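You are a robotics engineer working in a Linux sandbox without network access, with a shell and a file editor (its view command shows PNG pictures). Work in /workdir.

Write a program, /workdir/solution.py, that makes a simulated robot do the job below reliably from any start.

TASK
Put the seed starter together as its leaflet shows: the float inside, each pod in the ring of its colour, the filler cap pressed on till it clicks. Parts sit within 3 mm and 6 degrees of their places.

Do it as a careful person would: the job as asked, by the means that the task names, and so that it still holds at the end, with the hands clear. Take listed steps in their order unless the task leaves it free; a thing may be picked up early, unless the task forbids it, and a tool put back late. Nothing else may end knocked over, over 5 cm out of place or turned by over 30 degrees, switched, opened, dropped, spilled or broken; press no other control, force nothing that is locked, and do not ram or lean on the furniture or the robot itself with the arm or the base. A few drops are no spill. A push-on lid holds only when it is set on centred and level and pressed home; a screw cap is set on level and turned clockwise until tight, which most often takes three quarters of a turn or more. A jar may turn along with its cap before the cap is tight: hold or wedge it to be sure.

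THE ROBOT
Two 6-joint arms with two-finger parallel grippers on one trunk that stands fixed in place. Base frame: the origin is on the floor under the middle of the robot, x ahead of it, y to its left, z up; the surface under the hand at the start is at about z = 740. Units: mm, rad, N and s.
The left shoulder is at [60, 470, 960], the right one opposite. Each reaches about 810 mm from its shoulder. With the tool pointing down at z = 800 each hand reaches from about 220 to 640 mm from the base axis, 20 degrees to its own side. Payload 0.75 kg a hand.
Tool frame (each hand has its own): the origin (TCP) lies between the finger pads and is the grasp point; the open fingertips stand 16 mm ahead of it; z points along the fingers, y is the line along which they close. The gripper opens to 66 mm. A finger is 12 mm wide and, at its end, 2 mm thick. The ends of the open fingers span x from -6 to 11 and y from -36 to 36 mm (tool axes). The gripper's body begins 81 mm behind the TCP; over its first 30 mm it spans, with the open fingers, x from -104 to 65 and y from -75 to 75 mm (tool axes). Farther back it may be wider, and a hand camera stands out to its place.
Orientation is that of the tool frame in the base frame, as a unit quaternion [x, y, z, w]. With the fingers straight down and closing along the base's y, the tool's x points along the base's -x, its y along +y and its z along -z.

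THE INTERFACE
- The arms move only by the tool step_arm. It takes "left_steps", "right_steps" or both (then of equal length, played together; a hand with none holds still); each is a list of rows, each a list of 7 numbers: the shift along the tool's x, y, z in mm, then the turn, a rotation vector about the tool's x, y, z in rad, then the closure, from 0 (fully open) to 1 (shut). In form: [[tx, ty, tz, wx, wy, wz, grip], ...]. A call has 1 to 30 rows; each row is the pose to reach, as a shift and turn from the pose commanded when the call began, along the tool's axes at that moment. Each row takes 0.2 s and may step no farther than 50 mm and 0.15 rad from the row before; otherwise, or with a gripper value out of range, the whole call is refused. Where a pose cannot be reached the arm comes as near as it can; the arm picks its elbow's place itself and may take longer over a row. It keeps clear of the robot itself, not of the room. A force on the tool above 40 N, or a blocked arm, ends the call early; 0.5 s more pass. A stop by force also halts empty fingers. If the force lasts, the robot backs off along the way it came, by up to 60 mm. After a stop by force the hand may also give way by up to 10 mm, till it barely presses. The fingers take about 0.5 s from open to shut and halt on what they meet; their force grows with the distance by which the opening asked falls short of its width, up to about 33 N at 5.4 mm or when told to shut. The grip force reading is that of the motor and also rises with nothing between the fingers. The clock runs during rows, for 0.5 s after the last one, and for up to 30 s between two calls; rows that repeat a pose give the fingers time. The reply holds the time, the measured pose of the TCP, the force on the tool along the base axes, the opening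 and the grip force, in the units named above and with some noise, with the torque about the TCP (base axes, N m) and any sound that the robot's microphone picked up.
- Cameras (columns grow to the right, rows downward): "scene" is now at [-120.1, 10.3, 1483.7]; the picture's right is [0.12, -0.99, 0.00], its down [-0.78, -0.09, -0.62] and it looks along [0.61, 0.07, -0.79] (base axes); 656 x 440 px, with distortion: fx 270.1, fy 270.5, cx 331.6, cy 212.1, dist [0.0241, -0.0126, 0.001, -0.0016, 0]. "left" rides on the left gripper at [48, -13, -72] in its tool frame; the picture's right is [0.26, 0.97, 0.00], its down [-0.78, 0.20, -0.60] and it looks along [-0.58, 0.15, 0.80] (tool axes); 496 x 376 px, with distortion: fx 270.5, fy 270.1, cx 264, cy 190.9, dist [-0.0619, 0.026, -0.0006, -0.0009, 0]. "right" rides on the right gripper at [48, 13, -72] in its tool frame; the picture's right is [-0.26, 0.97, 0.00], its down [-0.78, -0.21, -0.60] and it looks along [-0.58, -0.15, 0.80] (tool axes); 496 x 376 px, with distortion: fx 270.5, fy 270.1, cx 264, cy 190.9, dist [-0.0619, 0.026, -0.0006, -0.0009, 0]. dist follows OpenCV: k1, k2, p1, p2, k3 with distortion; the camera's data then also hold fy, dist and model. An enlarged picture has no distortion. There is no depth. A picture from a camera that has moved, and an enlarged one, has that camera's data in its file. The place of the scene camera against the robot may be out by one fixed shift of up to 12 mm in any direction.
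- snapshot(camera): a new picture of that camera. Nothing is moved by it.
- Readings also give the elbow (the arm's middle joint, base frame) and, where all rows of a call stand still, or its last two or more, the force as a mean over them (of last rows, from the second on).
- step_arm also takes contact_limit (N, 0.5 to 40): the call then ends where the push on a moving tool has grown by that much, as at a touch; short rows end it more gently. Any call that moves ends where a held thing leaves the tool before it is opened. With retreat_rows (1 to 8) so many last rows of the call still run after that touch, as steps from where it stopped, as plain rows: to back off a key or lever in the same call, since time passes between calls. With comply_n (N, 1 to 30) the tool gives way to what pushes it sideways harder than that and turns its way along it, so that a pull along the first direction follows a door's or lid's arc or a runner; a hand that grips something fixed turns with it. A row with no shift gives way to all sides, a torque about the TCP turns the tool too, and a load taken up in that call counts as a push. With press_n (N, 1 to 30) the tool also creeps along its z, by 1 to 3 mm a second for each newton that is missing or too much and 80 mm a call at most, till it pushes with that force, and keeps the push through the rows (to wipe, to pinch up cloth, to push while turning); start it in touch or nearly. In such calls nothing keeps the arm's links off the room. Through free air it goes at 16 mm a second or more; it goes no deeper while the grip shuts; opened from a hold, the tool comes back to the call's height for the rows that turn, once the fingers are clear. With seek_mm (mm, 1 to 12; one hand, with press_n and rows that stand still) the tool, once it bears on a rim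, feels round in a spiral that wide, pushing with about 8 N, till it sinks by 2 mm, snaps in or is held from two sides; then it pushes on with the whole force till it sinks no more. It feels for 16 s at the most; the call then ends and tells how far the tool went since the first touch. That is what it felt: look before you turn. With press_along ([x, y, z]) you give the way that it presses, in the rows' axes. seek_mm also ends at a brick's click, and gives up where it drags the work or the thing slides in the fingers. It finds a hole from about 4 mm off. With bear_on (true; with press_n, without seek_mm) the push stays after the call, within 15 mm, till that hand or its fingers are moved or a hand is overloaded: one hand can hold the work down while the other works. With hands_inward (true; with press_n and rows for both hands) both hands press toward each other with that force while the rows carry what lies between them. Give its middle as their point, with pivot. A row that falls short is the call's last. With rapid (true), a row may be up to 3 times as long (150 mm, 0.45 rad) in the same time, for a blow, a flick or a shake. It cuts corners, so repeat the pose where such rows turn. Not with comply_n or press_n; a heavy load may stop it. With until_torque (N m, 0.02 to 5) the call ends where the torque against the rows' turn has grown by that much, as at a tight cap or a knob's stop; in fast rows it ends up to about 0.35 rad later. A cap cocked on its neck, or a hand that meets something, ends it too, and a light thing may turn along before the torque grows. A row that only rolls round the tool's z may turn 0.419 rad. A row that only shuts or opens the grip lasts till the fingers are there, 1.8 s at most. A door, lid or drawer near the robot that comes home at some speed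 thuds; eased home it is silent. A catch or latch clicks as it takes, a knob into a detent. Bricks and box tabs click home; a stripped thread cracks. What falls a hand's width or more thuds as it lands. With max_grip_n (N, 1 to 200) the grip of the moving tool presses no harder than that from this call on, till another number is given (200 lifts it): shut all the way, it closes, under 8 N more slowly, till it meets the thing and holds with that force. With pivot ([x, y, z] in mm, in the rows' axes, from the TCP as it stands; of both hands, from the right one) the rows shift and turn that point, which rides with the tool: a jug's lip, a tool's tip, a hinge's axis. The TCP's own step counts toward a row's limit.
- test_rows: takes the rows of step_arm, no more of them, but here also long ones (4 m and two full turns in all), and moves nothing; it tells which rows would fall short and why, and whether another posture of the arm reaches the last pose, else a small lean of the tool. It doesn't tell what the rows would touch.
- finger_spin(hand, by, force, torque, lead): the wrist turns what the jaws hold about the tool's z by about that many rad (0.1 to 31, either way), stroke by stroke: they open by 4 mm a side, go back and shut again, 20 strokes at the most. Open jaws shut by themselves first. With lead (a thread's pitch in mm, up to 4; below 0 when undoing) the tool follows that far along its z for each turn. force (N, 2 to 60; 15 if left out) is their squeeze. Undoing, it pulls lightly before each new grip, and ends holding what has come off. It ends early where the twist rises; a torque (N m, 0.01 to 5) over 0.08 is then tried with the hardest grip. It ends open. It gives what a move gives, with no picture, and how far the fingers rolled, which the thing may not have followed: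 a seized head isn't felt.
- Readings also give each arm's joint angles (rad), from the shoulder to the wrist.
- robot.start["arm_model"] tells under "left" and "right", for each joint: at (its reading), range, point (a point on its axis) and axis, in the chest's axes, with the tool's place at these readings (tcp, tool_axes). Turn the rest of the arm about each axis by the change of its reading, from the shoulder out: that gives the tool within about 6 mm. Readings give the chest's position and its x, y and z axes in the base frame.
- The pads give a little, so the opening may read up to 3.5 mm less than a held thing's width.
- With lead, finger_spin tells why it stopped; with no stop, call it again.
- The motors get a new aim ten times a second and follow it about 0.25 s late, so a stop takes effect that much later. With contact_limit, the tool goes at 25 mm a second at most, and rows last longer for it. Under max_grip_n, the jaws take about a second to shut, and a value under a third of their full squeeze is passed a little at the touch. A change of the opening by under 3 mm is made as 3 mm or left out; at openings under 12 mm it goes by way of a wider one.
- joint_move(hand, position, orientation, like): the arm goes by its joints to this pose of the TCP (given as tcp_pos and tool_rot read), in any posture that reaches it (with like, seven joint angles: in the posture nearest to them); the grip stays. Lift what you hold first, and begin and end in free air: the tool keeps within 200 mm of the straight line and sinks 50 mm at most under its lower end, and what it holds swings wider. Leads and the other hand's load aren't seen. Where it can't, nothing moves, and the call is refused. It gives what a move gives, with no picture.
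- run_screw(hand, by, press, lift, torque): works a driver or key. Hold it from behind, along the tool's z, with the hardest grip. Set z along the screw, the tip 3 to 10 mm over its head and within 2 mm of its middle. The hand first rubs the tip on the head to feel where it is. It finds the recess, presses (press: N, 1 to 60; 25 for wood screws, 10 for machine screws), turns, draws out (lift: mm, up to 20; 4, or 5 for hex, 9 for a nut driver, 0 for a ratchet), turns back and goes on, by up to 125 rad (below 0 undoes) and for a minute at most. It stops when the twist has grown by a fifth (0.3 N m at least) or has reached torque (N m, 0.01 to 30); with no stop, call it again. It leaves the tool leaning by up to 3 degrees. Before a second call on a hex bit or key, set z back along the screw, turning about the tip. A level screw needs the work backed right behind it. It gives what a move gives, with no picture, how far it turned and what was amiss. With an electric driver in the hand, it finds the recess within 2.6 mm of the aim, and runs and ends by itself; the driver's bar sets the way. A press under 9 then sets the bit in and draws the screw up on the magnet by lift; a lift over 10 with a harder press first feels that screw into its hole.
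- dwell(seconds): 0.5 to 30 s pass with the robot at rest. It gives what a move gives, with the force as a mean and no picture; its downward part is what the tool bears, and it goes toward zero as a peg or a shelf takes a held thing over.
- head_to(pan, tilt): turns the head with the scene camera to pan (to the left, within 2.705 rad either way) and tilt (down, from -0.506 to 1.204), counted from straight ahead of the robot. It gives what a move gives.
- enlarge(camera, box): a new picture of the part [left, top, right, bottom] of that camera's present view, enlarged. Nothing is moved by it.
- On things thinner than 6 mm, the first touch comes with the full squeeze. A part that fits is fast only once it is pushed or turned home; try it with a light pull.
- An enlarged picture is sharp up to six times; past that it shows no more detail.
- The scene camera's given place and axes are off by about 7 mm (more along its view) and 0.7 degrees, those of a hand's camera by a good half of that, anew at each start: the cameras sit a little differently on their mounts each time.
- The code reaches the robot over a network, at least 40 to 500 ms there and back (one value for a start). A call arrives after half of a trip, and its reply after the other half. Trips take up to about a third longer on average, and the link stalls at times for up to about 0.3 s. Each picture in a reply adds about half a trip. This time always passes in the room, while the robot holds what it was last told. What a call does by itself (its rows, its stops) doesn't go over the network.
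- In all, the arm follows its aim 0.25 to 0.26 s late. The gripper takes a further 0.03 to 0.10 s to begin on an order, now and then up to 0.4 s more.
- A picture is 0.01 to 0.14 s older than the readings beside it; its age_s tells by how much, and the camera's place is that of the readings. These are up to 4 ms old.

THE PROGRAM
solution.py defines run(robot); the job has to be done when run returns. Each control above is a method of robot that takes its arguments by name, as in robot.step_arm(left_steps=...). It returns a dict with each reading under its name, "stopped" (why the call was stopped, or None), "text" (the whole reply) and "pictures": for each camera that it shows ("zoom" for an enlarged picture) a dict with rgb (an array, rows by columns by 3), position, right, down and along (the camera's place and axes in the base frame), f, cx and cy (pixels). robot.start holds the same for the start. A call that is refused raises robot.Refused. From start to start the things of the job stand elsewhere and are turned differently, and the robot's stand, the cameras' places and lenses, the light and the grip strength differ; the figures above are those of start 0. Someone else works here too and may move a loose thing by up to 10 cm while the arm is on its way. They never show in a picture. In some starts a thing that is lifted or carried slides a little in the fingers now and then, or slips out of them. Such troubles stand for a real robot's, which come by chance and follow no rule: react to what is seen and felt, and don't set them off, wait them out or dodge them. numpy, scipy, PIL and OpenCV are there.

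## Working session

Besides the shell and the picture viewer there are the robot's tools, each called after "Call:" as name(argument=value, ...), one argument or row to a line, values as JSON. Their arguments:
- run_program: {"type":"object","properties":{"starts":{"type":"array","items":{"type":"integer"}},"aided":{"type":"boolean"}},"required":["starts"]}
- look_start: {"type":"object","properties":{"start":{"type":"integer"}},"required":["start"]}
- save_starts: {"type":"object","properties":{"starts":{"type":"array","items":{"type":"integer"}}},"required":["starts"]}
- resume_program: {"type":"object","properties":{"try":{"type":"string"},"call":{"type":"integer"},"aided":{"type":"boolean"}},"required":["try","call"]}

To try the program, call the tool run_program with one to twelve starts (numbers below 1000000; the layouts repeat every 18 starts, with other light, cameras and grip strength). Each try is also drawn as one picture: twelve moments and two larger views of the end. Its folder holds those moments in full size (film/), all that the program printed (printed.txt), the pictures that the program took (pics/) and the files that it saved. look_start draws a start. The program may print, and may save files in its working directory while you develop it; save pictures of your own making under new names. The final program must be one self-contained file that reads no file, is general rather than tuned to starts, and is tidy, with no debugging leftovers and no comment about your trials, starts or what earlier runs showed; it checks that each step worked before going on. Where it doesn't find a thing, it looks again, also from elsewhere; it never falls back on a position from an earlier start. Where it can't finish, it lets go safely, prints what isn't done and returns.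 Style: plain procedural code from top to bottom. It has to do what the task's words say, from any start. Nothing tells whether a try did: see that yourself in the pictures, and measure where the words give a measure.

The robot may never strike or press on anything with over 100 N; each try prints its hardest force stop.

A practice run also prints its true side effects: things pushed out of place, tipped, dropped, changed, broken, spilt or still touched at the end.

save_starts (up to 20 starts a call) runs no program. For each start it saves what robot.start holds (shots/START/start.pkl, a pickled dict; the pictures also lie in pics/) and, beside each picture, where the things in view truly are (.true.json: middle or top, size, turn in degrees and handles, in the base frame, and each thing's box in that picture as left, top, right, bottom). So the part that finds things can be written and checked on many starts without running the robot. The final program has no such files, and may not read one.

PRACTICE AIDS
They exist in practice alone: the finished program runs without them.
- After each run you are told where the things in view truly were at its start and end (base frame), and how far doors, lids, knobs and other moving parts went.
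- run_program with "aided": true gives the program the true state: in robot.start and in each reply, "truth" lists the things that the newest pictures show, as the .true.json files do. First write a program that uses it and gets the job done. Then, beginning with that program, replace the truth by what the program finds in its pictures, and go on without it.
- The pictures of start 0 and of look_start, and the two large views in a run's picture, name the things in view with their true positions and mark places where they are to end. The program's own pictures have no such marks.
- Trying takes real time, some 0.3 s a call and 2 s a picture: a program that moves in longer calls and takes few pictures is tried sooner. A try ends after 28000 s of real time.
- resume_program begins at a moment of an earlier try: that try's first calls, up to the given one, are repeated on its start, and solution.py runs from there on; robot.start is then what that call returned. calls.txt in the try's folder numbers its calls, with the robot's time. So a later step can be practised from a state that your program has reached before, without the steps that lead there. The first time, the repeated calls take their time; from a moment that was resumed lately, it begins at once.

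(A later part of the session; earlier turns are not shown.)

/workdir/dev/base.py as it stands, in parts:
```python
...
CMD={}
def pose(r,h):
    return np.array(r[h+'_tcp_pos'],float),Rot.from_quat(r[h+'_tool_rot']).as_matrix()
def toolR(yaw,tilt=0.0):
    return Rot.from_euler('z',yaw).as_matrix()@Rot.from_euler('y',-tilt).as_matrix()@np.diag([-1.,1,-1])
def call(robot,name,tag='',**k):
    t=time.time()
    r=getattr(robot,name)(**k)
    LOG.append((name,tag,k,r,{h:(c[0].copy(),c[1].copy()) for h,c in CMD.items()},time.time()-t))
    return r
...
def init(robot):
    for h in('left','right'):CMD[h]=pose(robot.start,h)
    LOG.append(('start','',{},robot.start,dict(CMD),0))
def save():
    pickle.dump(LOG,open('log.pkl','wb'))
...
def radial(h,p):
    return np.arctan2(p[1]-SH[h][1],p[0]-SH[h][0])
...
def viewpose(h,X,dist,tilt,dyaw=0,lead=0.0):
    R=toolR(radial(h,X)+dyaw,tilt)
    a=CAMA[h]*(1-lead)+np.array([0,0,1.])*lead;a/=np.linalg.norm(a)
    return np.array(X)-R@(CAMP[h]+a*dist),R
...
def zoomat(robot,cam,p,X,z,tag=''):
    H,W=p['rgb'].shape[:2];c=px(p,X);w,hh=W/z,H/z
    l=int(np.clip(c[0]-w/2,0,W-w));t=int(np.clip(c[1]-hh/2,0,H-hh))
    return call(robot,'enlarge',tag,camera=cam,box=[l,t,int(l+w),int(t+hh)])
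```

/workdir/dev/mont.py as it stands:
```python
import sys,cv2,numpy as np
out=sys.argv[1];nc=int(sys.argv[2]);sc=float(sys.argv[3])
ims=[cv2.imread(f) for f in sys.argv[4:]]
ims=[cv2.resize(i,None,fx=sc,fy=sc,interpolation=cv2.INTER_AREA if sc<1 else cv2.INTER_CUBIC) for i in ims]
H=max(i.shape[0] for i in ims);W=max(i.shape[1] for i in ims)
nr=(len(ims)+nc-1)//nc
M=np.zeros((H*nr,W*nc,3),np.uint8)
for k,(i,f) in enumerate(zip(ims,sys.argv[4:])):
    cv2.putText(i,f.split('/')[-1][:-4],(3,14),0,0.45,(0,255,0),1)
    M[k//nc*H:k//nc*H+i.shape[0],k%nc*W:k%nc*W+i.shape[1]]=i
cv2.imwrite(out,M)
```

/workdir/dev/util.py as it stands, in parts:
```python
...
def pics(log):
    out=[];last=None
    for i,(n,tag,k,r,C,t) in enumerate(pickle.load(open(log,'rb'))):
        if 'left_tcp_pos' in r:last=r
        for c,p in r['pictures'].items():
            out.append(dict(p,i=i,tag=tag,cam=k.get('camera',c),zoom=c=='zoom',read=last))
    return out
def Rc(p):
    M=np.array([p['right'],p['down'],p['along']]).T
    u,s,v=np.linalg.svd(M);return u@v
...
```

View /workdir/pics/a.png

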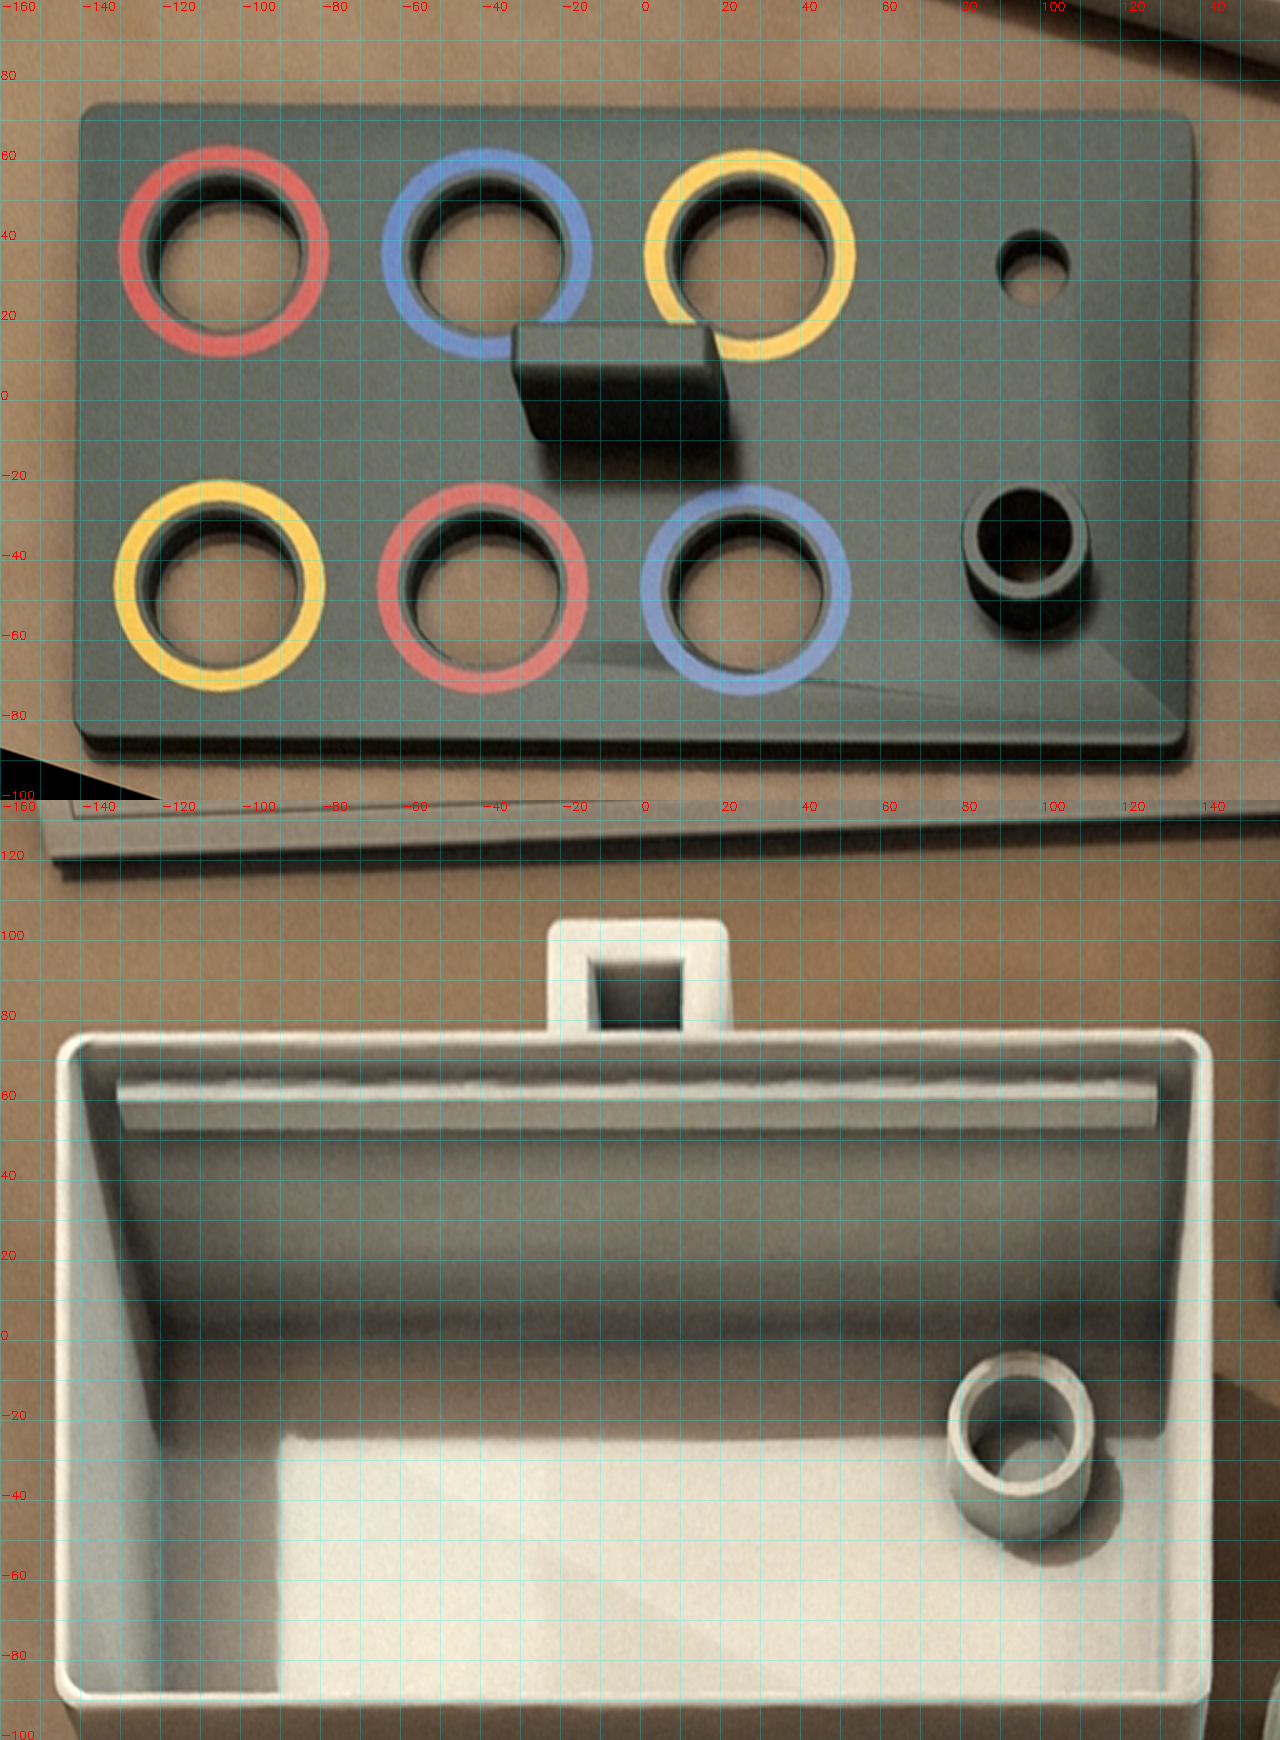

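```bash
cd /workdir; cat > dev/kin.py <<'E'
def rx(a):
    c,s=np.cos(a),np.sin(a);return np.array([[1,0,0],[0,c,-s],[0,s,c]])
def ry(a):
    c,s=np.cos(a),np.sin(a);return np.array([[c,0,s],[0,1,0],[-s,0,c]])
def rz(a):
    c,s=np.cos(a),np.sin(a);return np.array([[c,-s,0],[s,c,0],[0,0,1]])
UP=np.array([59.55,0,300.]);FORE=300.;HAND=199.7
T0=np.array([[0,0,1.],[0,1,0],[-1,0,0]])
SH={'left':np.array([60.,470,960]),'right':np.array([60.,-470,960])}
def qread(r,h):
    q=np.array(r[h+'_joint angles'])[[0,1,3,4,5,6]]
    return q*([-1,1,1,-1,1,-1] if h=='left' else 1)
def fk(h,q):
    A=rz(q[0])@ry(q[1]);B=A@ry(q[2]-np.pi/2);C=B@rx(q[3])@ry(q[4])@rx(q[5])
    return SH[h]+A@UP+B[:,0]*FORE+C[:,0]*HAND,C@T0
def ik(h,p,R):
    w=np.array(p)-R[:,2]*HAND-SH[h];d=np.linalg.norm(w);U=np.linalg.norm(UP)
    if d>U+FORE-0.5:return None
    a=np.arctan2(w[1],w[0]);el=np.arctan2(w[2],np.hypot(w[0],w[1]))
    q1=np.pi/2-el-np.arccos((U*U+d*d-FORE**2)/(2*U*d))-np.arctan2(UP[0],UP[2])
    pit=np.arccos((FORE**2+d*d-U*U)/(2*FORE*d))-el
    M=(rz(a)@ry(pit)).T@R@T0.T
    return np.array([a,q1,pit+np.pi/2-q1,np.arctan2(M[1,0],-M[2,0]),np.arccos(np.clip(M[0,0],-1,1)),np.arctan2(M[0,1],M[0,2])])
E
cat > /tmp/k.py <<'E'
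import sys;sys.path.insert(0,'dev')
from util import *
exec(open('dev/kin.py').read())
L=pickle.load(open('runs/004_start0/log.pkl','rb'))
for i,(n,tag,k,r,C,t) in enumerate(L[:58]):
    if n=='step_arm' and tag!='fing' or i==0:
        h='left'
        q=qread(r,h);p,R=fk(h,q);Rr=Rot.from_quat(r[h+'_tool_rot']).as_matrix()
        print(i,r[h+'_tcp_pos']-p,np.degrees(Rot.from_matrix(Rr@R.T).as_rotvec()),1000*(ik(h,r[h+'_tcp_pos'],Rr)-q),1000*(q-ik(h,*C[h])))
P=pics('runs/004_start0/log.pkl')
for p in P[:40]:
    if p['cam']=='left' and not p['zoom']:
        r=p['read'];Rr=Rot.from_quat(r['left_tool_rot']).as_matrix()
        print(Rr.T@(p['position']-r['left_tcp_pos']),(Rr.T@Rc(p)).ravel()*100,p['age_s'])
E
python3 /tmp/k.py
```

```text
0 [ 0.15 -0.32  0.24] [-0.04 -0.06 -0.  ] [-0.35  0.25 -1.21  0.44 -0.25 -0.41] [ 0.35 -0.25  1.21 -0.44  0.25  0.41]
1 [-0.14 -0.1  -0.07] [ 0.03 -0.03  0.  ] [-0.39 -0.94  1.02  0.27 -0.68 -0.45] [ 13.23  -4.32  18.93 -17.    -6.2    7.23]
24 [-0.27  0.2  -0.12] [-0.04  0.05  0.14] [ 1.04 -0.57  1.01 -1.02  0.12 -1.1 ] [ 12.78 -20.85   9.05 -17.    -4.79  15.96]
26 [-0.32 -0.45  0.24] [-0.03 -0.04 -0.04] [-1.19 -1.27  0.94 -0.43 -0.44 -0.37] [  0.64 -14.4   16.7   -5.2   -7.26   5.9 ]
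28 [-0.    0.44 -0.46] [0.09 0.01 0.08] [ 0.39  1.01  0.93  2.61 -1.22 -2.65] [  9.8    3.83  -0.9  -28.12  -1.31  23.77]
30 [0.1  0.23 0.29] [0.13 0.06 0.1 ] [-0.18  0.75 -2.01  1.71  3.22 -2.55] [  5.89 -10.5   17.28  -5.   -11.37  10.07]
32 [ 0.39  0.07 -0.21] [ 0.02 -0.08  0.11] [ 0.11  0.65  0.03  0.41 -2.03 -2.03] [  1.02  14.48   0.92 -14.    -6.99   6.2 ]
34 [-0.02 -0.21 -0.28] [-0.08 -0.14  0.12] [ 0.12 -1.14  2.4  -1.31 -3.95 -1.33] [ 3.95 -3.22  7.73 -7.85 -3.99 14.65]
36 [-0.03  0.2  -0.22] [0.02 0.01 0.08] [ 0.23  0.05  0.66  0.32 -0.37 -1.17] [  0.21   5.76  -4.05 -12.     3.7    2.21]
38 [0.4  0.31 0.5 ] [-0.08 -0.16  0.16] [ 0.85 -1.47  0.88  0.51 -2.42 -2.3 ] [  1.84  22.72 -11.63 -14.54   7.4    9.25]
40 [0.47 0.14 0.72] [-0.01 -0.15  0.05] [ 0.25 -0.92 -0.77  0.98 -0.74 -0.67] [ 3.56 -5.83  7.44 -7.   -1.21  5.57]
42 [ 0.01 -0.35 -0.33] [-0.08 -0.04  0.  ] [-0.18  0.16  1.16 -1.74 -2.07  0.85] [  1.65  20.38  -6.78 -11.84   9.24   5.28]
44 [ 0.35 -0.38  0.41] [-0.11 -0.06  0.12] [ 0.25  0.47 -2.15 -0.61 -0.46 -1.88] [ -4.21 -22.01  28.68  -3.    -6.26   6.73]
47 [-0.07 -0.15 -0.54] [0.02 0.11 0.11] [-0.05  1.63 -0.64 -0.77  0.61 -1.79] [ 4.13  6.8  -3.35 -2.65  5.89  3.16]
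50 [0.6  0.09 0.14] [-0.08  0.02  0.14] [ 1.32  2.81 -5.95 -1.1   2.29 -1.38] [ 2.05 -3.98 -4.57  2.    0.96  9.98]
53 [-0.45 -0.28  0.47] [-0.02  0.09  0.02] [-0.55 -0.35 -1.05 -1.    2.41 -1.02] [-0.74 17.46 -1.87 -0.21  1.58 -4.1 ]
56 [-0.35  0.15  0.09] [ 0.06 -0.09 -0.  ] [ 0.76 -2.11  1.5   0.37 -1.23  0.86] [ 16.23   4.68  25.93 -23.   -11.2   20.23]
57 [-0.23  0.22  0.49] [-0.02 -0.13  0.11] [ 2.08 -1.67 -0.19 -1.17 -0.02  0.16] [ 16.23   4.68  25.93 -21.    -9.2   20.23]
[ 48.96 -13.   -70.9 ] [ 25.59 -77.72 -57.49  96.67  20.46  15.38  -0.19 -59.51  80.36] 0.086
[ 48.83 -12.94 -71.17] [ 25.65 -77.68 -57.52  96.65  20.57  15.32  -0.07 -59.52  80.36] 0.092
[ 48.76 -13.03 -71.29] [ 25.72 -77.7  -57.46  96.64  20.54  15.48  -0.23 -59.51  80.36] 0.079
[ 48.73 -12.94 -71.29] [ 25.72 -77.7  -57.45  96.64  20.54  15.49  -0.23 -59.5   80.37] 0.099
[ 48.73 -12.94 -71.29] [ 25.72 -77.7  -57.46  96.64  20.54  15.49  -0.23 -59.51  80.37] 0.096
[ 48.73 -12.94 -71.29] [ 25.72 -77.7  -57.46  96.64  20.54  15.49  -0.23 -59.51  80.37] 0.082
[ 48.64 -12.98 -70.78] [ 25.59 -77.77 -57.42  96.67  20.48  15.34  -0.17 -59.44  80.42] 0.09
[ 48.69 -13.1  -71.04] [ 25.75 -77.71 -57.43  96.63  20.69  15.32  -0.02 -59.44  80.41] 0.079
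[ 48.72 -12.87 -71.05] [ 25.56 -77.8  -57.4   96.68  20.56  15.18  -0.01 -59.37  80.47] 0.091
[ 48.64 -12.81 -70.71] [ 25.64 -77.65 -57.56  96.66  20.58  15.29  -0.02 -59.56  80.33] 0.079
[ 48.76 -13.18 -71.16] [ 25.6  -77.7  -57.52  96.67  20.67  15.1    0.16 -59.46  80.4 ] 0.097
[ 48.54 -13.15 -71.34] [ 25.55 -77.82 -57.37  96.68  20.49  15.27  -0.12 -59.37  80.47] 0.085
[ 48.96 -12.93 -70.85] [ 25.58 -77.75 -57.45  96.67  20.52  15.28  -0.09 -59.45  80.41] 0.098
[ 48.77 -13.17 -70.98] [ 25.6  -77.83 -57.34  96.67  20.54  15.28  -0.11 -59.34  80.49] 0.079
[ 48.85 -12.8  -71.08] [ 25.78 -77.72 -57.4   96.62  20.6   15.5   -0.22 -59.45  80.41] 0.1
[ 48.47 -13.04 -71.03] [ 25.7  -77.75 -57.39  96.64  20.74  15.18   0.11 -59.37  80.47] 0.084
[ 48.91 -12.99 -70.93] [ 25.61 -77.67 -57.55  96.67  20.63  15.17   0.09 -59.51  80.36] 0.104
[ 49.01 -13.14 -71.08] [ 25.53 -77.68 -57.57  96.69  20.53  15.18   0.03 -59.53  80.35] 0.09
[ 48.72 -12.88 -70.83] [ 25.68 -77.65 -57.54  96.65  20.55  15.4   -0.14 -59.56  80.33] 0.098
[ 48.85 -13.01 -70.78] [ 25.65 -77.55 -57.69  96.65  20.67  15.2    0.13 -59.65  80.26] 0.093
```

```bash
cd /workdir; cat > dev/base2.py <<'E'
def jgo(robot,h,p,R,g,tag='',hold=2):
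    q0=ik(h,*CMD[h]);q1=ik(h,p,R)
    if q1 is None or q1[4]<0.1: print('unreachable',tag,q1);return None
    n=int(np.ceil(max(np.abs(q1-q0).max()/0.07,np.linalg.norm(np.array(p)-CMD[h][0])/25,Rot.from_matrix(CMD[h][1].T@R).magnitude()/0.08,1)))
    path=[fk(h,q0+(q1-q0)*(i+1)/n) for i in range(n)]+[fk(h,q1)]*hold
    while path:
        r=send(robot,h,path[:30],g,tag);path=path[30:]
        if r['stopped']:break
    return r
def send(robot,h,path,g,tag='',**k):
    p0,R0=CMD[h]
    k[h+'_steps']=[[*map(float,R0.T@(p-p0)),*map(float,Rot.from_matrix(R0.T@R).as_rotvec()),g] for p,R in path]
    CMD[h]=path[-1]
    r=call(robot,'step_arm',tag,**k)
    ex=[x for x in r['text'].split('\n') if not x.startswith(('clock','left_','right_','chest','head','left joints','right joints','stops so'))]
    if ex:print(tag,ex)
    if r['stopped']:CMD[h]=pose(r,h)
    return r
def view(robot,h,X,dist,tilt,dyaw=0,z=2,tag='',lead=0.0):
    p,R=viewpose(h,X,dist,tilt,dyaw,lead)
    if jgo(robot,h,p,R,0,tag) is None:return
    s=call(robot,'snapshot',tag,camera=h)['pictures'][h]
    if z:zoomat(robot,h,s,X,z,tag)
E
cat > dev/e4.py <<'E'
def run(robot):
    init(robot)
    for h in CMD:
        r=call(robot,'joint_move',hand=h,position=robot.start[h+'_tcp_pos'],orientation=robot.start[h+'_tool_rot'],like=robot.start[h+'_joint angles'])
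        print(r['text'])
    jgo(robot,'left',[380,560,1080],toolR(0.3),0)
    call(robot,'head_to',pan=0,tilt=0.85)
    h='right'
    for p,t in(([420,-60,950],0.4),([450,-300,900],0)):
        jgo(robot,h,p,toolR(radial(h,p),t),0)
        q=ik(h,*CMD[h])
        for d in [4,8,12,16,20,24,28,32,28,24,20,16,12,8,4,0,-4,-8,-12,-16,-20,-24,-28,-32,-32,-32,0,0,0,40,40,40,-40,-40,20,-20,10,-10]:
            send(robot,h,[fk(h,q+d*1e-3*np.array([1,1,-1,1,1,1]))]*2,0,'fr')
    jgo(robot,h,[450,-250,950],toolR(0.5),0)
    view(robot,h,(600,-171,800),230,0.2,0,3,'pod')
    view(robot,h,(600,-171,800),170,0.55,0,2,'pod')
    view(robot,h,(600,-238,810),200,-0.1,0,2,'pod')
    view(robot,h,(643,-374,860),300,0.3,0,0,'post')
    view(robot,h,(643,-374,940),170,0.6,0,3,'post')
    view(robot,h,(643,-374,940),170,0.6,0.5,3,'post')
    view(robot,h,(643,-374,940),170,0.2,0,3,'post')
    view(robot,h,(514,-439,800),250,0.1,0,2,'float')
    view(robot,h,(514,-439,800),200,-0.2,0,2,'float')
    view(robot,h,(360,-350,750),200,-0.3,0,3,'cap')
    view(robot,h,(360,-350,750),150,-0.05,0,3,'cap')
    view(robot,h,(423,-213,755),200,-0.3,0,3,'dome')
    view(robot,h,(423,-213,755),160,0.15,0,3,'dome')
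    view(robot,h,(535,-63,760),260,-0.25,0,4,'guide')
    view(robot,h,(535,-63,760),230,-0.1,-0.5,4,'guide')
    view(robot,h,(600,36,815),260,0,0,4,'socket')
    jgo(robot,h,[450,-300,1000],toolR(0.5),0)
    for pan,t in((-1.2,0.2),(-1.6,0.3),(-2.0,0.1),(-2.6,0.3)):
        call(robot,'head_to',pan=pan,tilt=t);call(robot,'snapshot','door',camera='scene')
    h='left'
    view(robot,h,(690,290,770),200,0.1,0,3,'collar')
    view(robot,h,(690,290,770),170,0.3,0.6,3,'collar')
    jgo(robot,h,[450,300,950],toolR(-0.4),0)
    view(robot,h,(600,36,815),240,0.1,0.5,3,'socket')
    view(robot,h,(230,200,740),250,-0.7,0.5,0,'edge')
    save()
E
cat dev/base.py dev/kin.py dev/base2.py dev/e4.py > solution.py
```

```text
(no output)
```

Call:
run_program(
  starts=[0],
)

```text
start 0: the program crashed; ended at 43 s after 38 calls; force stops 0; side effects: none; picture: runs/006_start0/film.png
truly, at the start (base frame, mm): seed starter tank middle [515.0, 39.0, 782.0], turned -92.0 degrees; level float middle [514.0, -439.0, 790.0], turned -103.0 degrees; grow deck middle [448.0, 371.0, 754.0], turned -72.0 degrees; red seed pod middle [667.0, -244.0, 785.0], turned -94.0 degrees; pod dome middle [453.0, -148.0, 755.0], turned -92.0 degrees; blue seed pod middle [594.0, -306.0, 785.0], turned -94.0 degrees; pod dome middle [423.0, -213.0, 755.0], turned -98.0 degrees; yellow seed pod middle [672.0, -176.0, 785.0], turned -94.0 degrees; pod dome middle [452.0, -328.0, 755.0], turned -94.0 degrees; yellow seed pod middle [599.0, -238.0, 785.0], turned -94.0 degrees; pod dome middle [518.0, -185.0, 755.0], turned -90.0 degrees; red seed pod middle [604.0, -171.0, 785.0], turned -94.0 degrees; pod dome middle [495.0, -252.0, 755.0], turned -86.0 degrees; blue seed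 pod middle [662.0, -311.0, 785.0], turned -94.0 degrees; pod dome middle [520.0, -348.0, 755.0], turned -89.0 degrees; lamp post middle [643.0, -374.0, 847.0], turned -94.0 degrees
truly, at the end (base frame, mm): seed starter tank middle [515.0, 39.0, 782.0], turned -92.0 degrees; level float middle [514.0, -439.0, 790.0], turned -103.0 degrees; grow deck middle [448.0, 371.0, 754.0], turned -72.0 degrees; pod dome middle [453.0, -148.0, 755.0], turned -92.0 degrees; blue seed pod middle [594.0, -306.0, 785.0], turned -94.0 degrees; pod dome middle [423.0, -213.0, 755.0], turned -98.0 degrees; yellow seed pod middle [672.0, -176.0, 785.0], turned -94.0 degrees; pod dome middle [452.0, -328.0, 755.0], turned -94.0 degrees; yellow seed pod middle [599.0, -238.0, 785.0], turned -94.0 degrees; pod dome middle [518.0, -185.0, 755.0], turned -90.0 degrees; red seed pod middle [604.0, -171.0, 785.0], turned -94.0 degrees; pod dome middle [495.0, -252.0, 755.0], turned -86.0 degrees; blue seed pod middle [662.0, -311.0, 785.0], turned -94.0 degrees; pod dome middle [520.0, -348.0, 755.0], turned -89.0 degrees; lamp post middle [643.0, -374.0, 847.0], turned -94.0 degrees; grow lamp middle [657.0, 359.0, 753.0], turned -89.0 degrees
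clock: 0.8
left_tcp_pos: [338.0, 99.2, 970.3]
left_tool_rot: [0.002, 1.0, 0.01, -0.007]
left_contact_force: [-0.4, 1.1, 1.5]
left_moment: [-0.04, -0.03, 0.01]
left_finger_gap: 66.0
left_gripper_force: 0.1
left_joint angles: [0.927, 0.398, 0.0, 1.318, 0.0, 1.45, 0.923]
left_elbow: [163.0, 333.2, 1213.0]
right_tcp_pos: [355.8, -216.7, 1058.2]
right_tool_rot: [-0.002, 1.0, -0.004, -0.006]
right_contact_force: [1.3, 0.7, 0.3]
right_moment: [0.03, 0.08, -0.03]
right_finger_gap: 66.0
right_gripper_force: 0.2
right_joint angles: [0.707, 0.112, 0.0, 1.438, 0.002, 1.607, 0.703]
right_elbow: [130.1, -410.2, 1250.9]
chest position: [-0.1, -0.0, 960.1]
chest axes: [[1.0, 0.0, 0.0], [0.0, 1.0, 0.0], [0.0, 0.0, 1.0]]
head pan, tilt: [0.119, 0.908]
clock: 1.6
left_tcp_pos: [338.0, 99.2, 970.2]
left_tool_rot: [0.002, 1.0, 0.01, -0.007]
left_contact_force: [-0.3, 0.8, 1.9]
left_moment: [-0.06, -0.05, 0.02]
left_finger_gap: 66.0
left_gripper_force: 0.0
left_joint angles: [0.927, 0.4, 0.0, 1.318, 0.0, 1.45, 0.923]
left_elbow: [163.0, 333.2, 1213.0]
right_tcp_pos: [356.1, -216.7, 1056.7]
right_tool_rot: [-0.002, 1.0, -0.006, -0.008]
right_contact_force: [-0.1, 0.8, 3.0]
right_moment: [0.0, -0.01, -0.01]
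right_finger_gap: 66.0
right_gripper_force: 0.1
right_joint angles: [0.707, 0.115, 0.0, 1.438, 0.002, 1.607, 0.703]
right_elbow: [131.0, -409.1, 1251.0]
chest position: [-0.1, -0.0, 960.1]
chest axes: [[1.0, 0.0, 0.0], [0.0, 1.0, 0.0], [0.0, 0.0, 1.0]]
head pan, tilt: [0.119, 0.908]
Traceback (most recent call last):
  File "solution.py", line 115, in run
    send(robot,h,[fk(h,q+d*1e-3*np.array([1,1,-1,1,1,1]))]*2,0,'fr')
    ~~~~^^^^^^^^^^^^^^^^^^^^^^^^^^^^^^^^^^^^^^^^^^^^^^^^^^^^^^^^^^^^
  File "solution.py", line 93, in send
    r=call(robot,'step_arm',tag,**k)
  File "solution.py", line 12, in call
    r=getattr(robot,name)(**k)
Refused: row 1 steps farther than a row can; nothing moved
```

```bash
cd /workdir; sed -i 's/40,40,40,-40,-40,20/40,40,40,0,-40,-40,0,20/; s/        print(r\[.text.\])//' dev/e4.py; cat dev/base.py dev/kin.py dev/base2.py dev/e4.py > solution.py
```

```text
(no output)
```

Call:
run_program(
  starts=[0],
)

```text
start 0: the program ran to its end; ended at 172 s after 146 calls; force stops 0; side effects: none; picture: runs/007_start0/film.png
truly, at the start (base frame, mm): seed starter tank middle [515.0, 39.0, 782.0], turned -92.0 degrees; level float middle [514.0, -439.0, 790.0], turned -103.0 degrees; grow deck middle [448.0, 371.0, 754.0], turned -72.0 degrees; red seed pod middle [667.0, -244.0, 785.0], turned -94.0 degrees; pod dome middle [453.0, -148.0, 755.0], turned -92.0 degrees; blue seed pod middle [594.0, -306.0, 785.0], turned -94.0 degrees; pod dome middle [423.0, -213.0, 755.0], turned -98.0 degrees; yellow seed pod middle [672.0, -176.0, 785.0], turned -94.0 degrees; pod dome middle [452.0, -328.0, 755.0], turned -94.0 degrees; yellow seed pod middle [599.0, -238.0, 785.0], turned -94.0 degrees; pod dome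 middle [518.0, -185.0, 755.0], turned -90.0 degrees; red seed pod middle [604.0, -171.0, 785.0], turned -94.0 degrees; pod dome middle [495.0, -252.0, 755.0], turned -86.0 degrees; blue seed pod middle [662.0, -311.0, 785.0], turned -94.0 degrees; pod dome middle [520.0, -348.0, 755.0], turned -89.0 degrees; lamp post middle [643.0, -374.0, 847.0], turned -94.0 degrees
truly, at the end (base frame, mm): seed starter tank middle [528.0, 66.0, 782.0], turned -92.0 degrees; level float middle [514.0, -439.0, 790.0], turned -103.0 degrees; grow deck middle [448.0, 371.0, 754.0], turned -72.0 degrees; red seed pod middle [667.0, -244.0, 785.0], turned -94.0 degrees; pod dome middle [453.0, -148.0, 755.0], turned -92.0 degrees; blue seed pod middle [594.0, -306.0, 785.0], turned -94.0 degrees; pod dome middle [423.0, -213.0, 755.0], turned -98.0 degrees; yellow seed pod middle [672.0, -176.0, 785.0], turned -94.0 degrees; pod dome middle [452.0, -328.0, 755.0], turned -94.0 degrees; yellow seed pod middle [599.0, -238.0, 785.0], turned -94.0 degrees; pod dome middle [518.0, -185.0, 755.0], turned -90.0 degrees; red seed pod middle [604.0, -171.0, 785.0], turned -94.0 degrees; pod dome middle [495.0, -252.0, 755.0], turned -86.0 degrees; blue seed pod middle [662.0, -311.0, 785.0], turned -94.0 degrees; pod dome middle [520.0, -348.0, 755.0], turned -89.0 degrees; lamp post middle [643.0, -374.0, 847.0], turned -94.0 degrees
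unreachable guide None
unreachable socket None
unreachable socket None
```

```bash
cd /workdir; cat > /tmp/k.py <<'E'
import sys;sys.path.insert(0,'dev')
from util import *
exec(open('dev/kin.py').read())
np.set_printoptions(precision=1)
L=pickle.load(open('runs/007_start0/log.pkl','rb'))
q0=None;h='right'
for i,(n,tag,k,r,C,t) in enumerate(L):
    if tag=='fr':
        if L[i-1][1]!='fr':q0=ik(h,*L[i-1][4][h]);print('start',q0,1000*(qread(L[i-1][3],h)-q0))
        qc=ik(h,*C[h]);Rr=Rot.from_quat(r[h+'_tool_rot']).as_matrix()
        print(round(1000*(qc-q0)[0]),np.round(1000*(qread(r,h)-q0)*[1,1,-1,1,1,1]).astype(int),r[h+'_contact_force'])
E
python3 /tmp/k.py | pr -2 -t -w 150; P=runs/007_start0/pics; python3 dev/mont.py pics/b.png 4 0.8 $P/*zoom.png
```

```text
start [ 0.9  0.4  1.4 -0.   0.9	 0. ] [-0.2  8.1 12.8  0.   9.5 -2. ]	   start [ 0.4	0.3  1.7 -0.   1.1 -0. ] [-1.1 23.7  9.9  0.  -4.2 -3. ]
4 [ 3 12 -9  0 10  0] [-4.1, -5.9, -0.5]				   4 [	1  24 -10   0  -4  -2] [4.7, 1.8, -1.1]
8 [ 5 15 -6  7 10  2] [-4.5, -5.1, -1.2]				   8 [	3  24 -10   7	0   0] [-0.7, -0.2, -1.9]
12 [10 15 -6  7 10  7] [-4.0, -5.9, -1.1]				   12 [ 8 24 -7	 7  8  5] [-2.3, -1.4, -1.3]
16 [12 19 -2 16 17  7] [-4.0, -6.6, -2.4]				   16 [10 24 -3 14 10 10] [-5.6, -2.2, -1.3]
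20 [17 26  6 23 24 14] [-5.6, -6.0, -1.5]				   20 [15 26  7 17 19 17] [-5.1, -3.4, -0.6]
24 [21 27  6 24 24 16] [-3.9, -4.6, -1.2]				   24 [20 27  7 17 19 23] [-4.6, -2.4, -1.0]
28 [26 33 15 31 31 24] [-4.3, -6.5, -1.3]				   28 [27 33 11 21 22 28] [-5.2, -2.3, -0.6]
32 [31 36 15 31 31 28] [-4.1, -5.3, -0.2]				   32 [29 34 14 24 28 30] [-6.0, -3.0, -0.5]
28 [30 38 19 33 31 24] [-4.0, -5.6, -1.2]				   28 [29 36 18 24 31 28] [-6.5, -3.3, 0.3]
24 [26 38 19 28 31 21] [-1.6, -2.8, 0.6]				   24 [24 36 18 24 31 23] [-2.2, -0.6, 0.2]
20 [23 38 19 23 25 19] [1.4, 1.3, 0.6]					   20 [22 36 18 23 24 23] [2.8, 1.1, 0.1]
16 [16 38 19 23 25 10] [0.5, 0.3, -1.2]					   16 [15 36 18 23 24 16] [3.9, 3.0, 0.8]
12 [12 38 19 16 24  7] [3.8, 3.6, 1.5]					   12 [13 36 11 14 17 10] [5.5, 2.0, 0.3]
8 [10 38 10 10 18  5] [6.0, 7.2, -1.1]					   8 [ 8 36  5	7 10  9] [7.3, 3.5, -1.0]
4 [ 5 38  1  5 10  2] [7.5, 6.9, -0.2]					   4 [ 4 34  4	7  8  3] [6.8, 3.5, -1.9]
0 [ 2 38  1  5 10 -3] [3.5, 5.4, -1.9]					   0 [ 1 34  4	2  8  2] [7.0, 3.5, -1.4]
-4 [-4 31 -6  0	 1 -9] [6.8, 6.9, -0.5]					   -4 [ 1 27 -5 -5 -2 -2] [6.8, 2.5, -1.2]
-8 [ -7	 27  -7	 -3   1 -10] [5.5, 6.2, -0.5]				   -8 [-6 26 -8 -5 -2 -9] [7.7, 3.9, -1.4]
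-12 [ -7  26 -11  -9  -2 -10] [5.6, 6.4, -1.2]				   -12 [-10  17 -14 -14	 -9  -9] [7.1, 2.7, -1.2]
-16 [-16  22 -14 -14 -11 -19] [5.1, 5.5, -1.7]				   -16 [-13  17 -15 -14	 -9 -12] [6.1, 3.1, -1.7]
-20 [-16  19 -14 -21 -11 -23] [5.9, 6.9, -0.8]				   -20 [-15   8 -24 -23 -19 -17] [7.4, 3.4, -1.4]
-24 [-23  15 -16 -21 -11 -26] [6.4, 6.6, -0.4]				   -24 [-22   6 -24 -23 -19 -24] [5.7, 3.1, -1.5]
-28 [-26   8 -27 -26 -22 -31] [6.5, 7.6, -0.7]				   -28 [-25   3 -26 -26 -19 -26] [7.1, 2.7, -1.6]
-32 [-33   6 -32 -26 -22 -38] [5.9, 6.8, -0.8]				   -32 [-27   1 -28 -30 -21 -28] [7.6, 3.5, -0.7]
-32 [-33   6 -32 -26 -22 -38] [7.1, 7.5, -0.3]				   -32 [-27   1 -28 -30 -21 -28] [6.7, 2.7, -1.2]
-32 [-33   6 -32 -26 -22 -38] [6.8, 7.4, 0.0]				   -32 [-27   1 -28 -30 -21 -28] [7.7, 4.0, -0.2]
0 [ 0  8 -9 -3	3 -3] [-4.6, -5.7, -1.2]				   0 [	3   1 -17  -3  -6  -2] [-4.7, -3.1, -0.5]
0 [ 0  8 -9 -3	3 -3] [-4.0, -5.3, -1.1]				   0 [	3   3 -14  -2  -2   0] [-5.9, -2.7, -0.4]
0 [ 0  8 -9 -3	3 -3] [-4.8, -4.8, -0.8]				   0 [	3   3 -14  -2  -2   0] [-5.4, -2.4, -0.6]
40 [40 46 27 33 45 40] [-4.3, -5.4, -1.3]				   40 [38 47 30 40 40 31] [-6.1, -2.8, 0.4]
40 [40 48 27 33 45 40] [-5.6, -6.1, -1.2]				   40 [38 47 30 40 40 31] [-5.7, -2.9, -1.1]
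40 [40 48 27 33 45 40] [-5.1, -5.1, -0.9]				   40 [38 47 30 40 40 31] [-5.8, -3.4, -0.8]
0 [-7 33  0  9	8 -9] [7.1, 8.2, -0.6]					   0 [ 1 31  4	2  8  2] [7.4, 3.2, -1.0]
-40 [-45  -9 -41 -31 -30 -47] [7.1, 6.6, 0.2]				   -40 [-44  -9 -42 -38 -32 -40] [7.8, 3.4, -0.3]
-40 [-45  -9 -41 -31 -30 -47] [7.1, 7.0, 0.4]				   -40 [-44  -9 -42 -38 -32 -40] [7.2, 2.8, -0.3]
0 [ -2	-2 -18	 5   3 -10] [-5.2, -6.5, -1.8]				   0 [ -1  -1 -24  -5  -9  -2] [-5.7, -3.4, -0.6]
20 [17 20 -4 17 13 17] [-5.1, -7.3, -1.0]				   20 [15 20 -5 19 10 12] [-6.5, -2.6, -1.2]
-20 [-19   6 -34 -19 -16 -19] [7.6, 6.7, 0.2]				   -20 [-22   5 -22 -14 -11 -23] [7.5, 2.2, -1.3]
10 [ 14	 12 -11	  9  10	  9] [-6.1, -5.5, -1.6]				   10 [11 12 -2	 9 17  7] [-5.9, -2.5, -0.8]
-10 [ -9  12 -13  -5  -2  -9] [2.4, 2.9, 0.1]				   -10 [ -4  12 -15  -7	 -4  -9] [6.2, 3.8, -1.6]
```

View /workdir/pics/b.png

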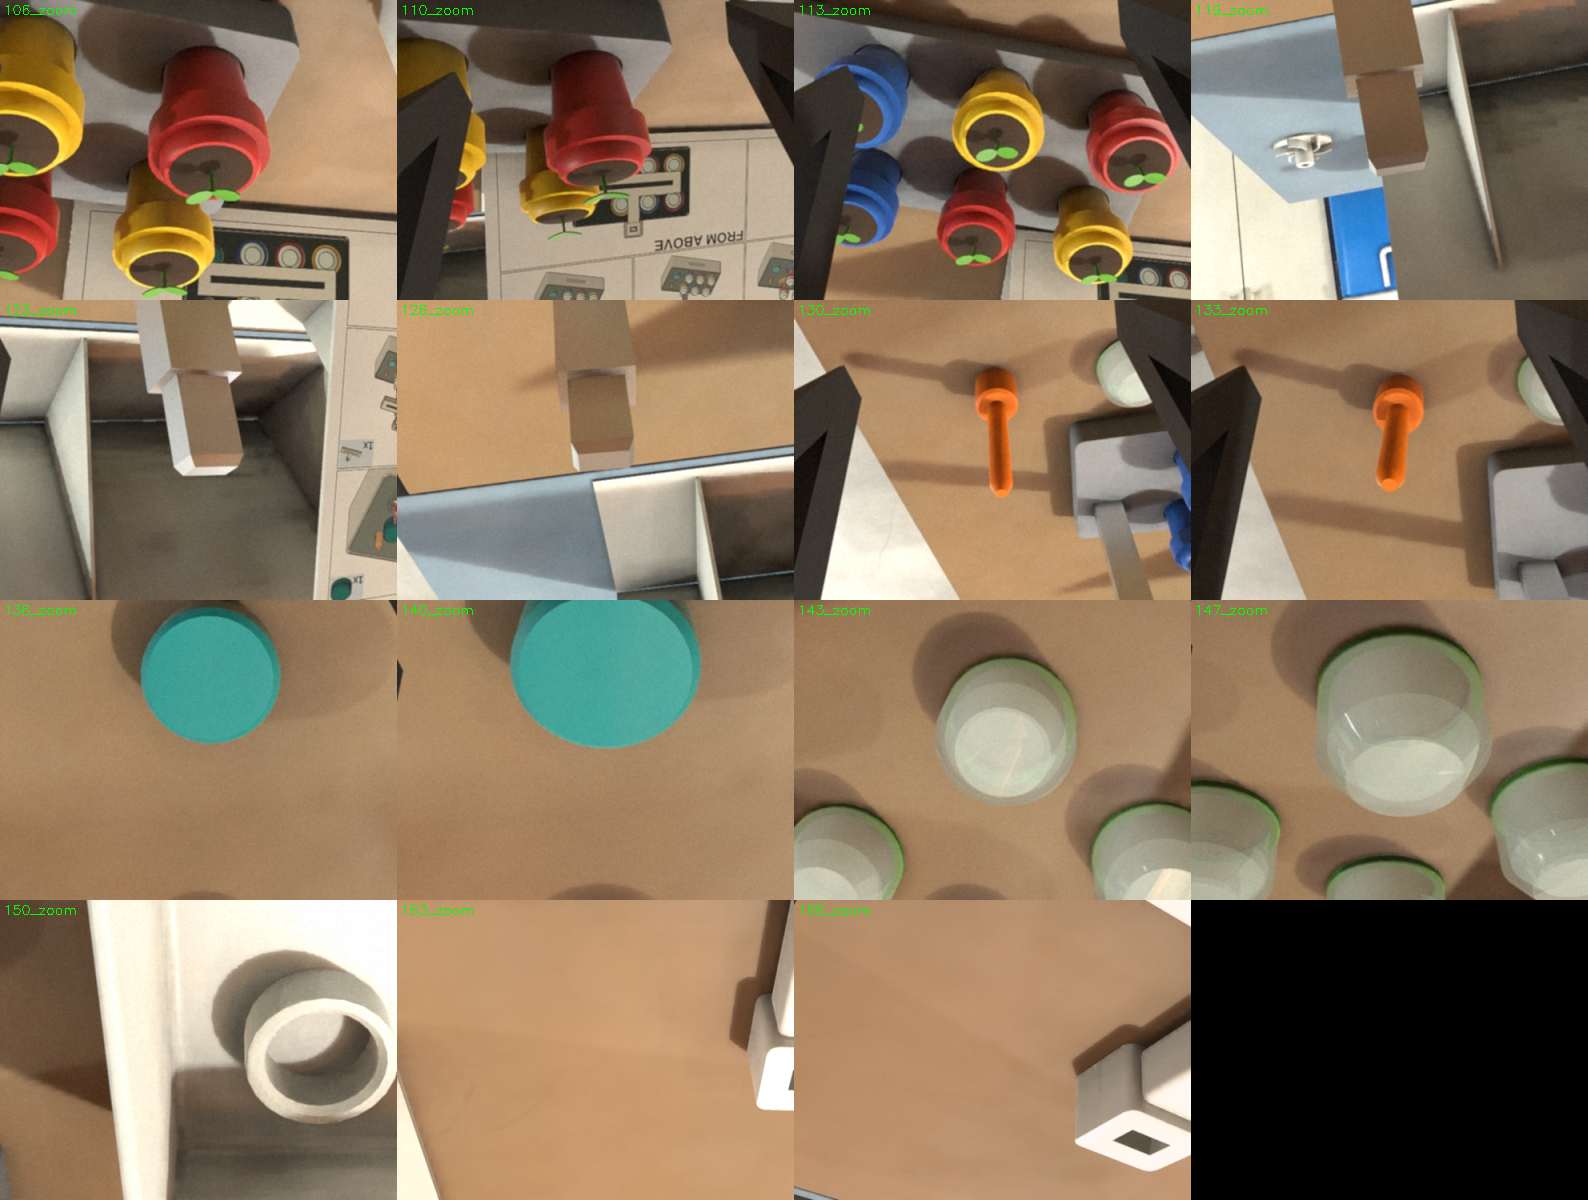

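```bash
cd /workdir; cat > /tmp/f.py <<'E'
import sys;sys.path.insert(0,'dev')
from util import *
P=[p for p in pics('runs/004_start0/log.pkl') if p['tag']=='fing' and p['cam']=='left']
ims=[]
for p in P[:4]:
    im=(255*(p['rgb'][...,::-1]/255.)**0.45).astype(np.uint8)
    im=cv2.resize(im,None,fx=1.6,fy=1.6,interpolation=cv2.INTER_CUBIC)
    for x in range(0,496,50):cv2.line(im,(int(x*1.6),0),(int(x*1.6),602),(255,200,0),1);cv2.putText(im,str(x),(int(x*1.6),12),0,0.4,(0,0,255))
    for y in range(0,376,50):cv2.line(im,(0,int(y*1.6)),(794,int(y*1.6)),(255,200,0),1);cv2.putText(im,str(y),(0,int(y*1.6)),0,0.4,(0,0,255))
    ims.append(im)
cv2.imwrite('pics/a.png',np.vstack([np.hstack(ims[:2]),np.hstack(ims[2:])]))
E
python3 /tmp/f.py
```

```text
(no output)
```

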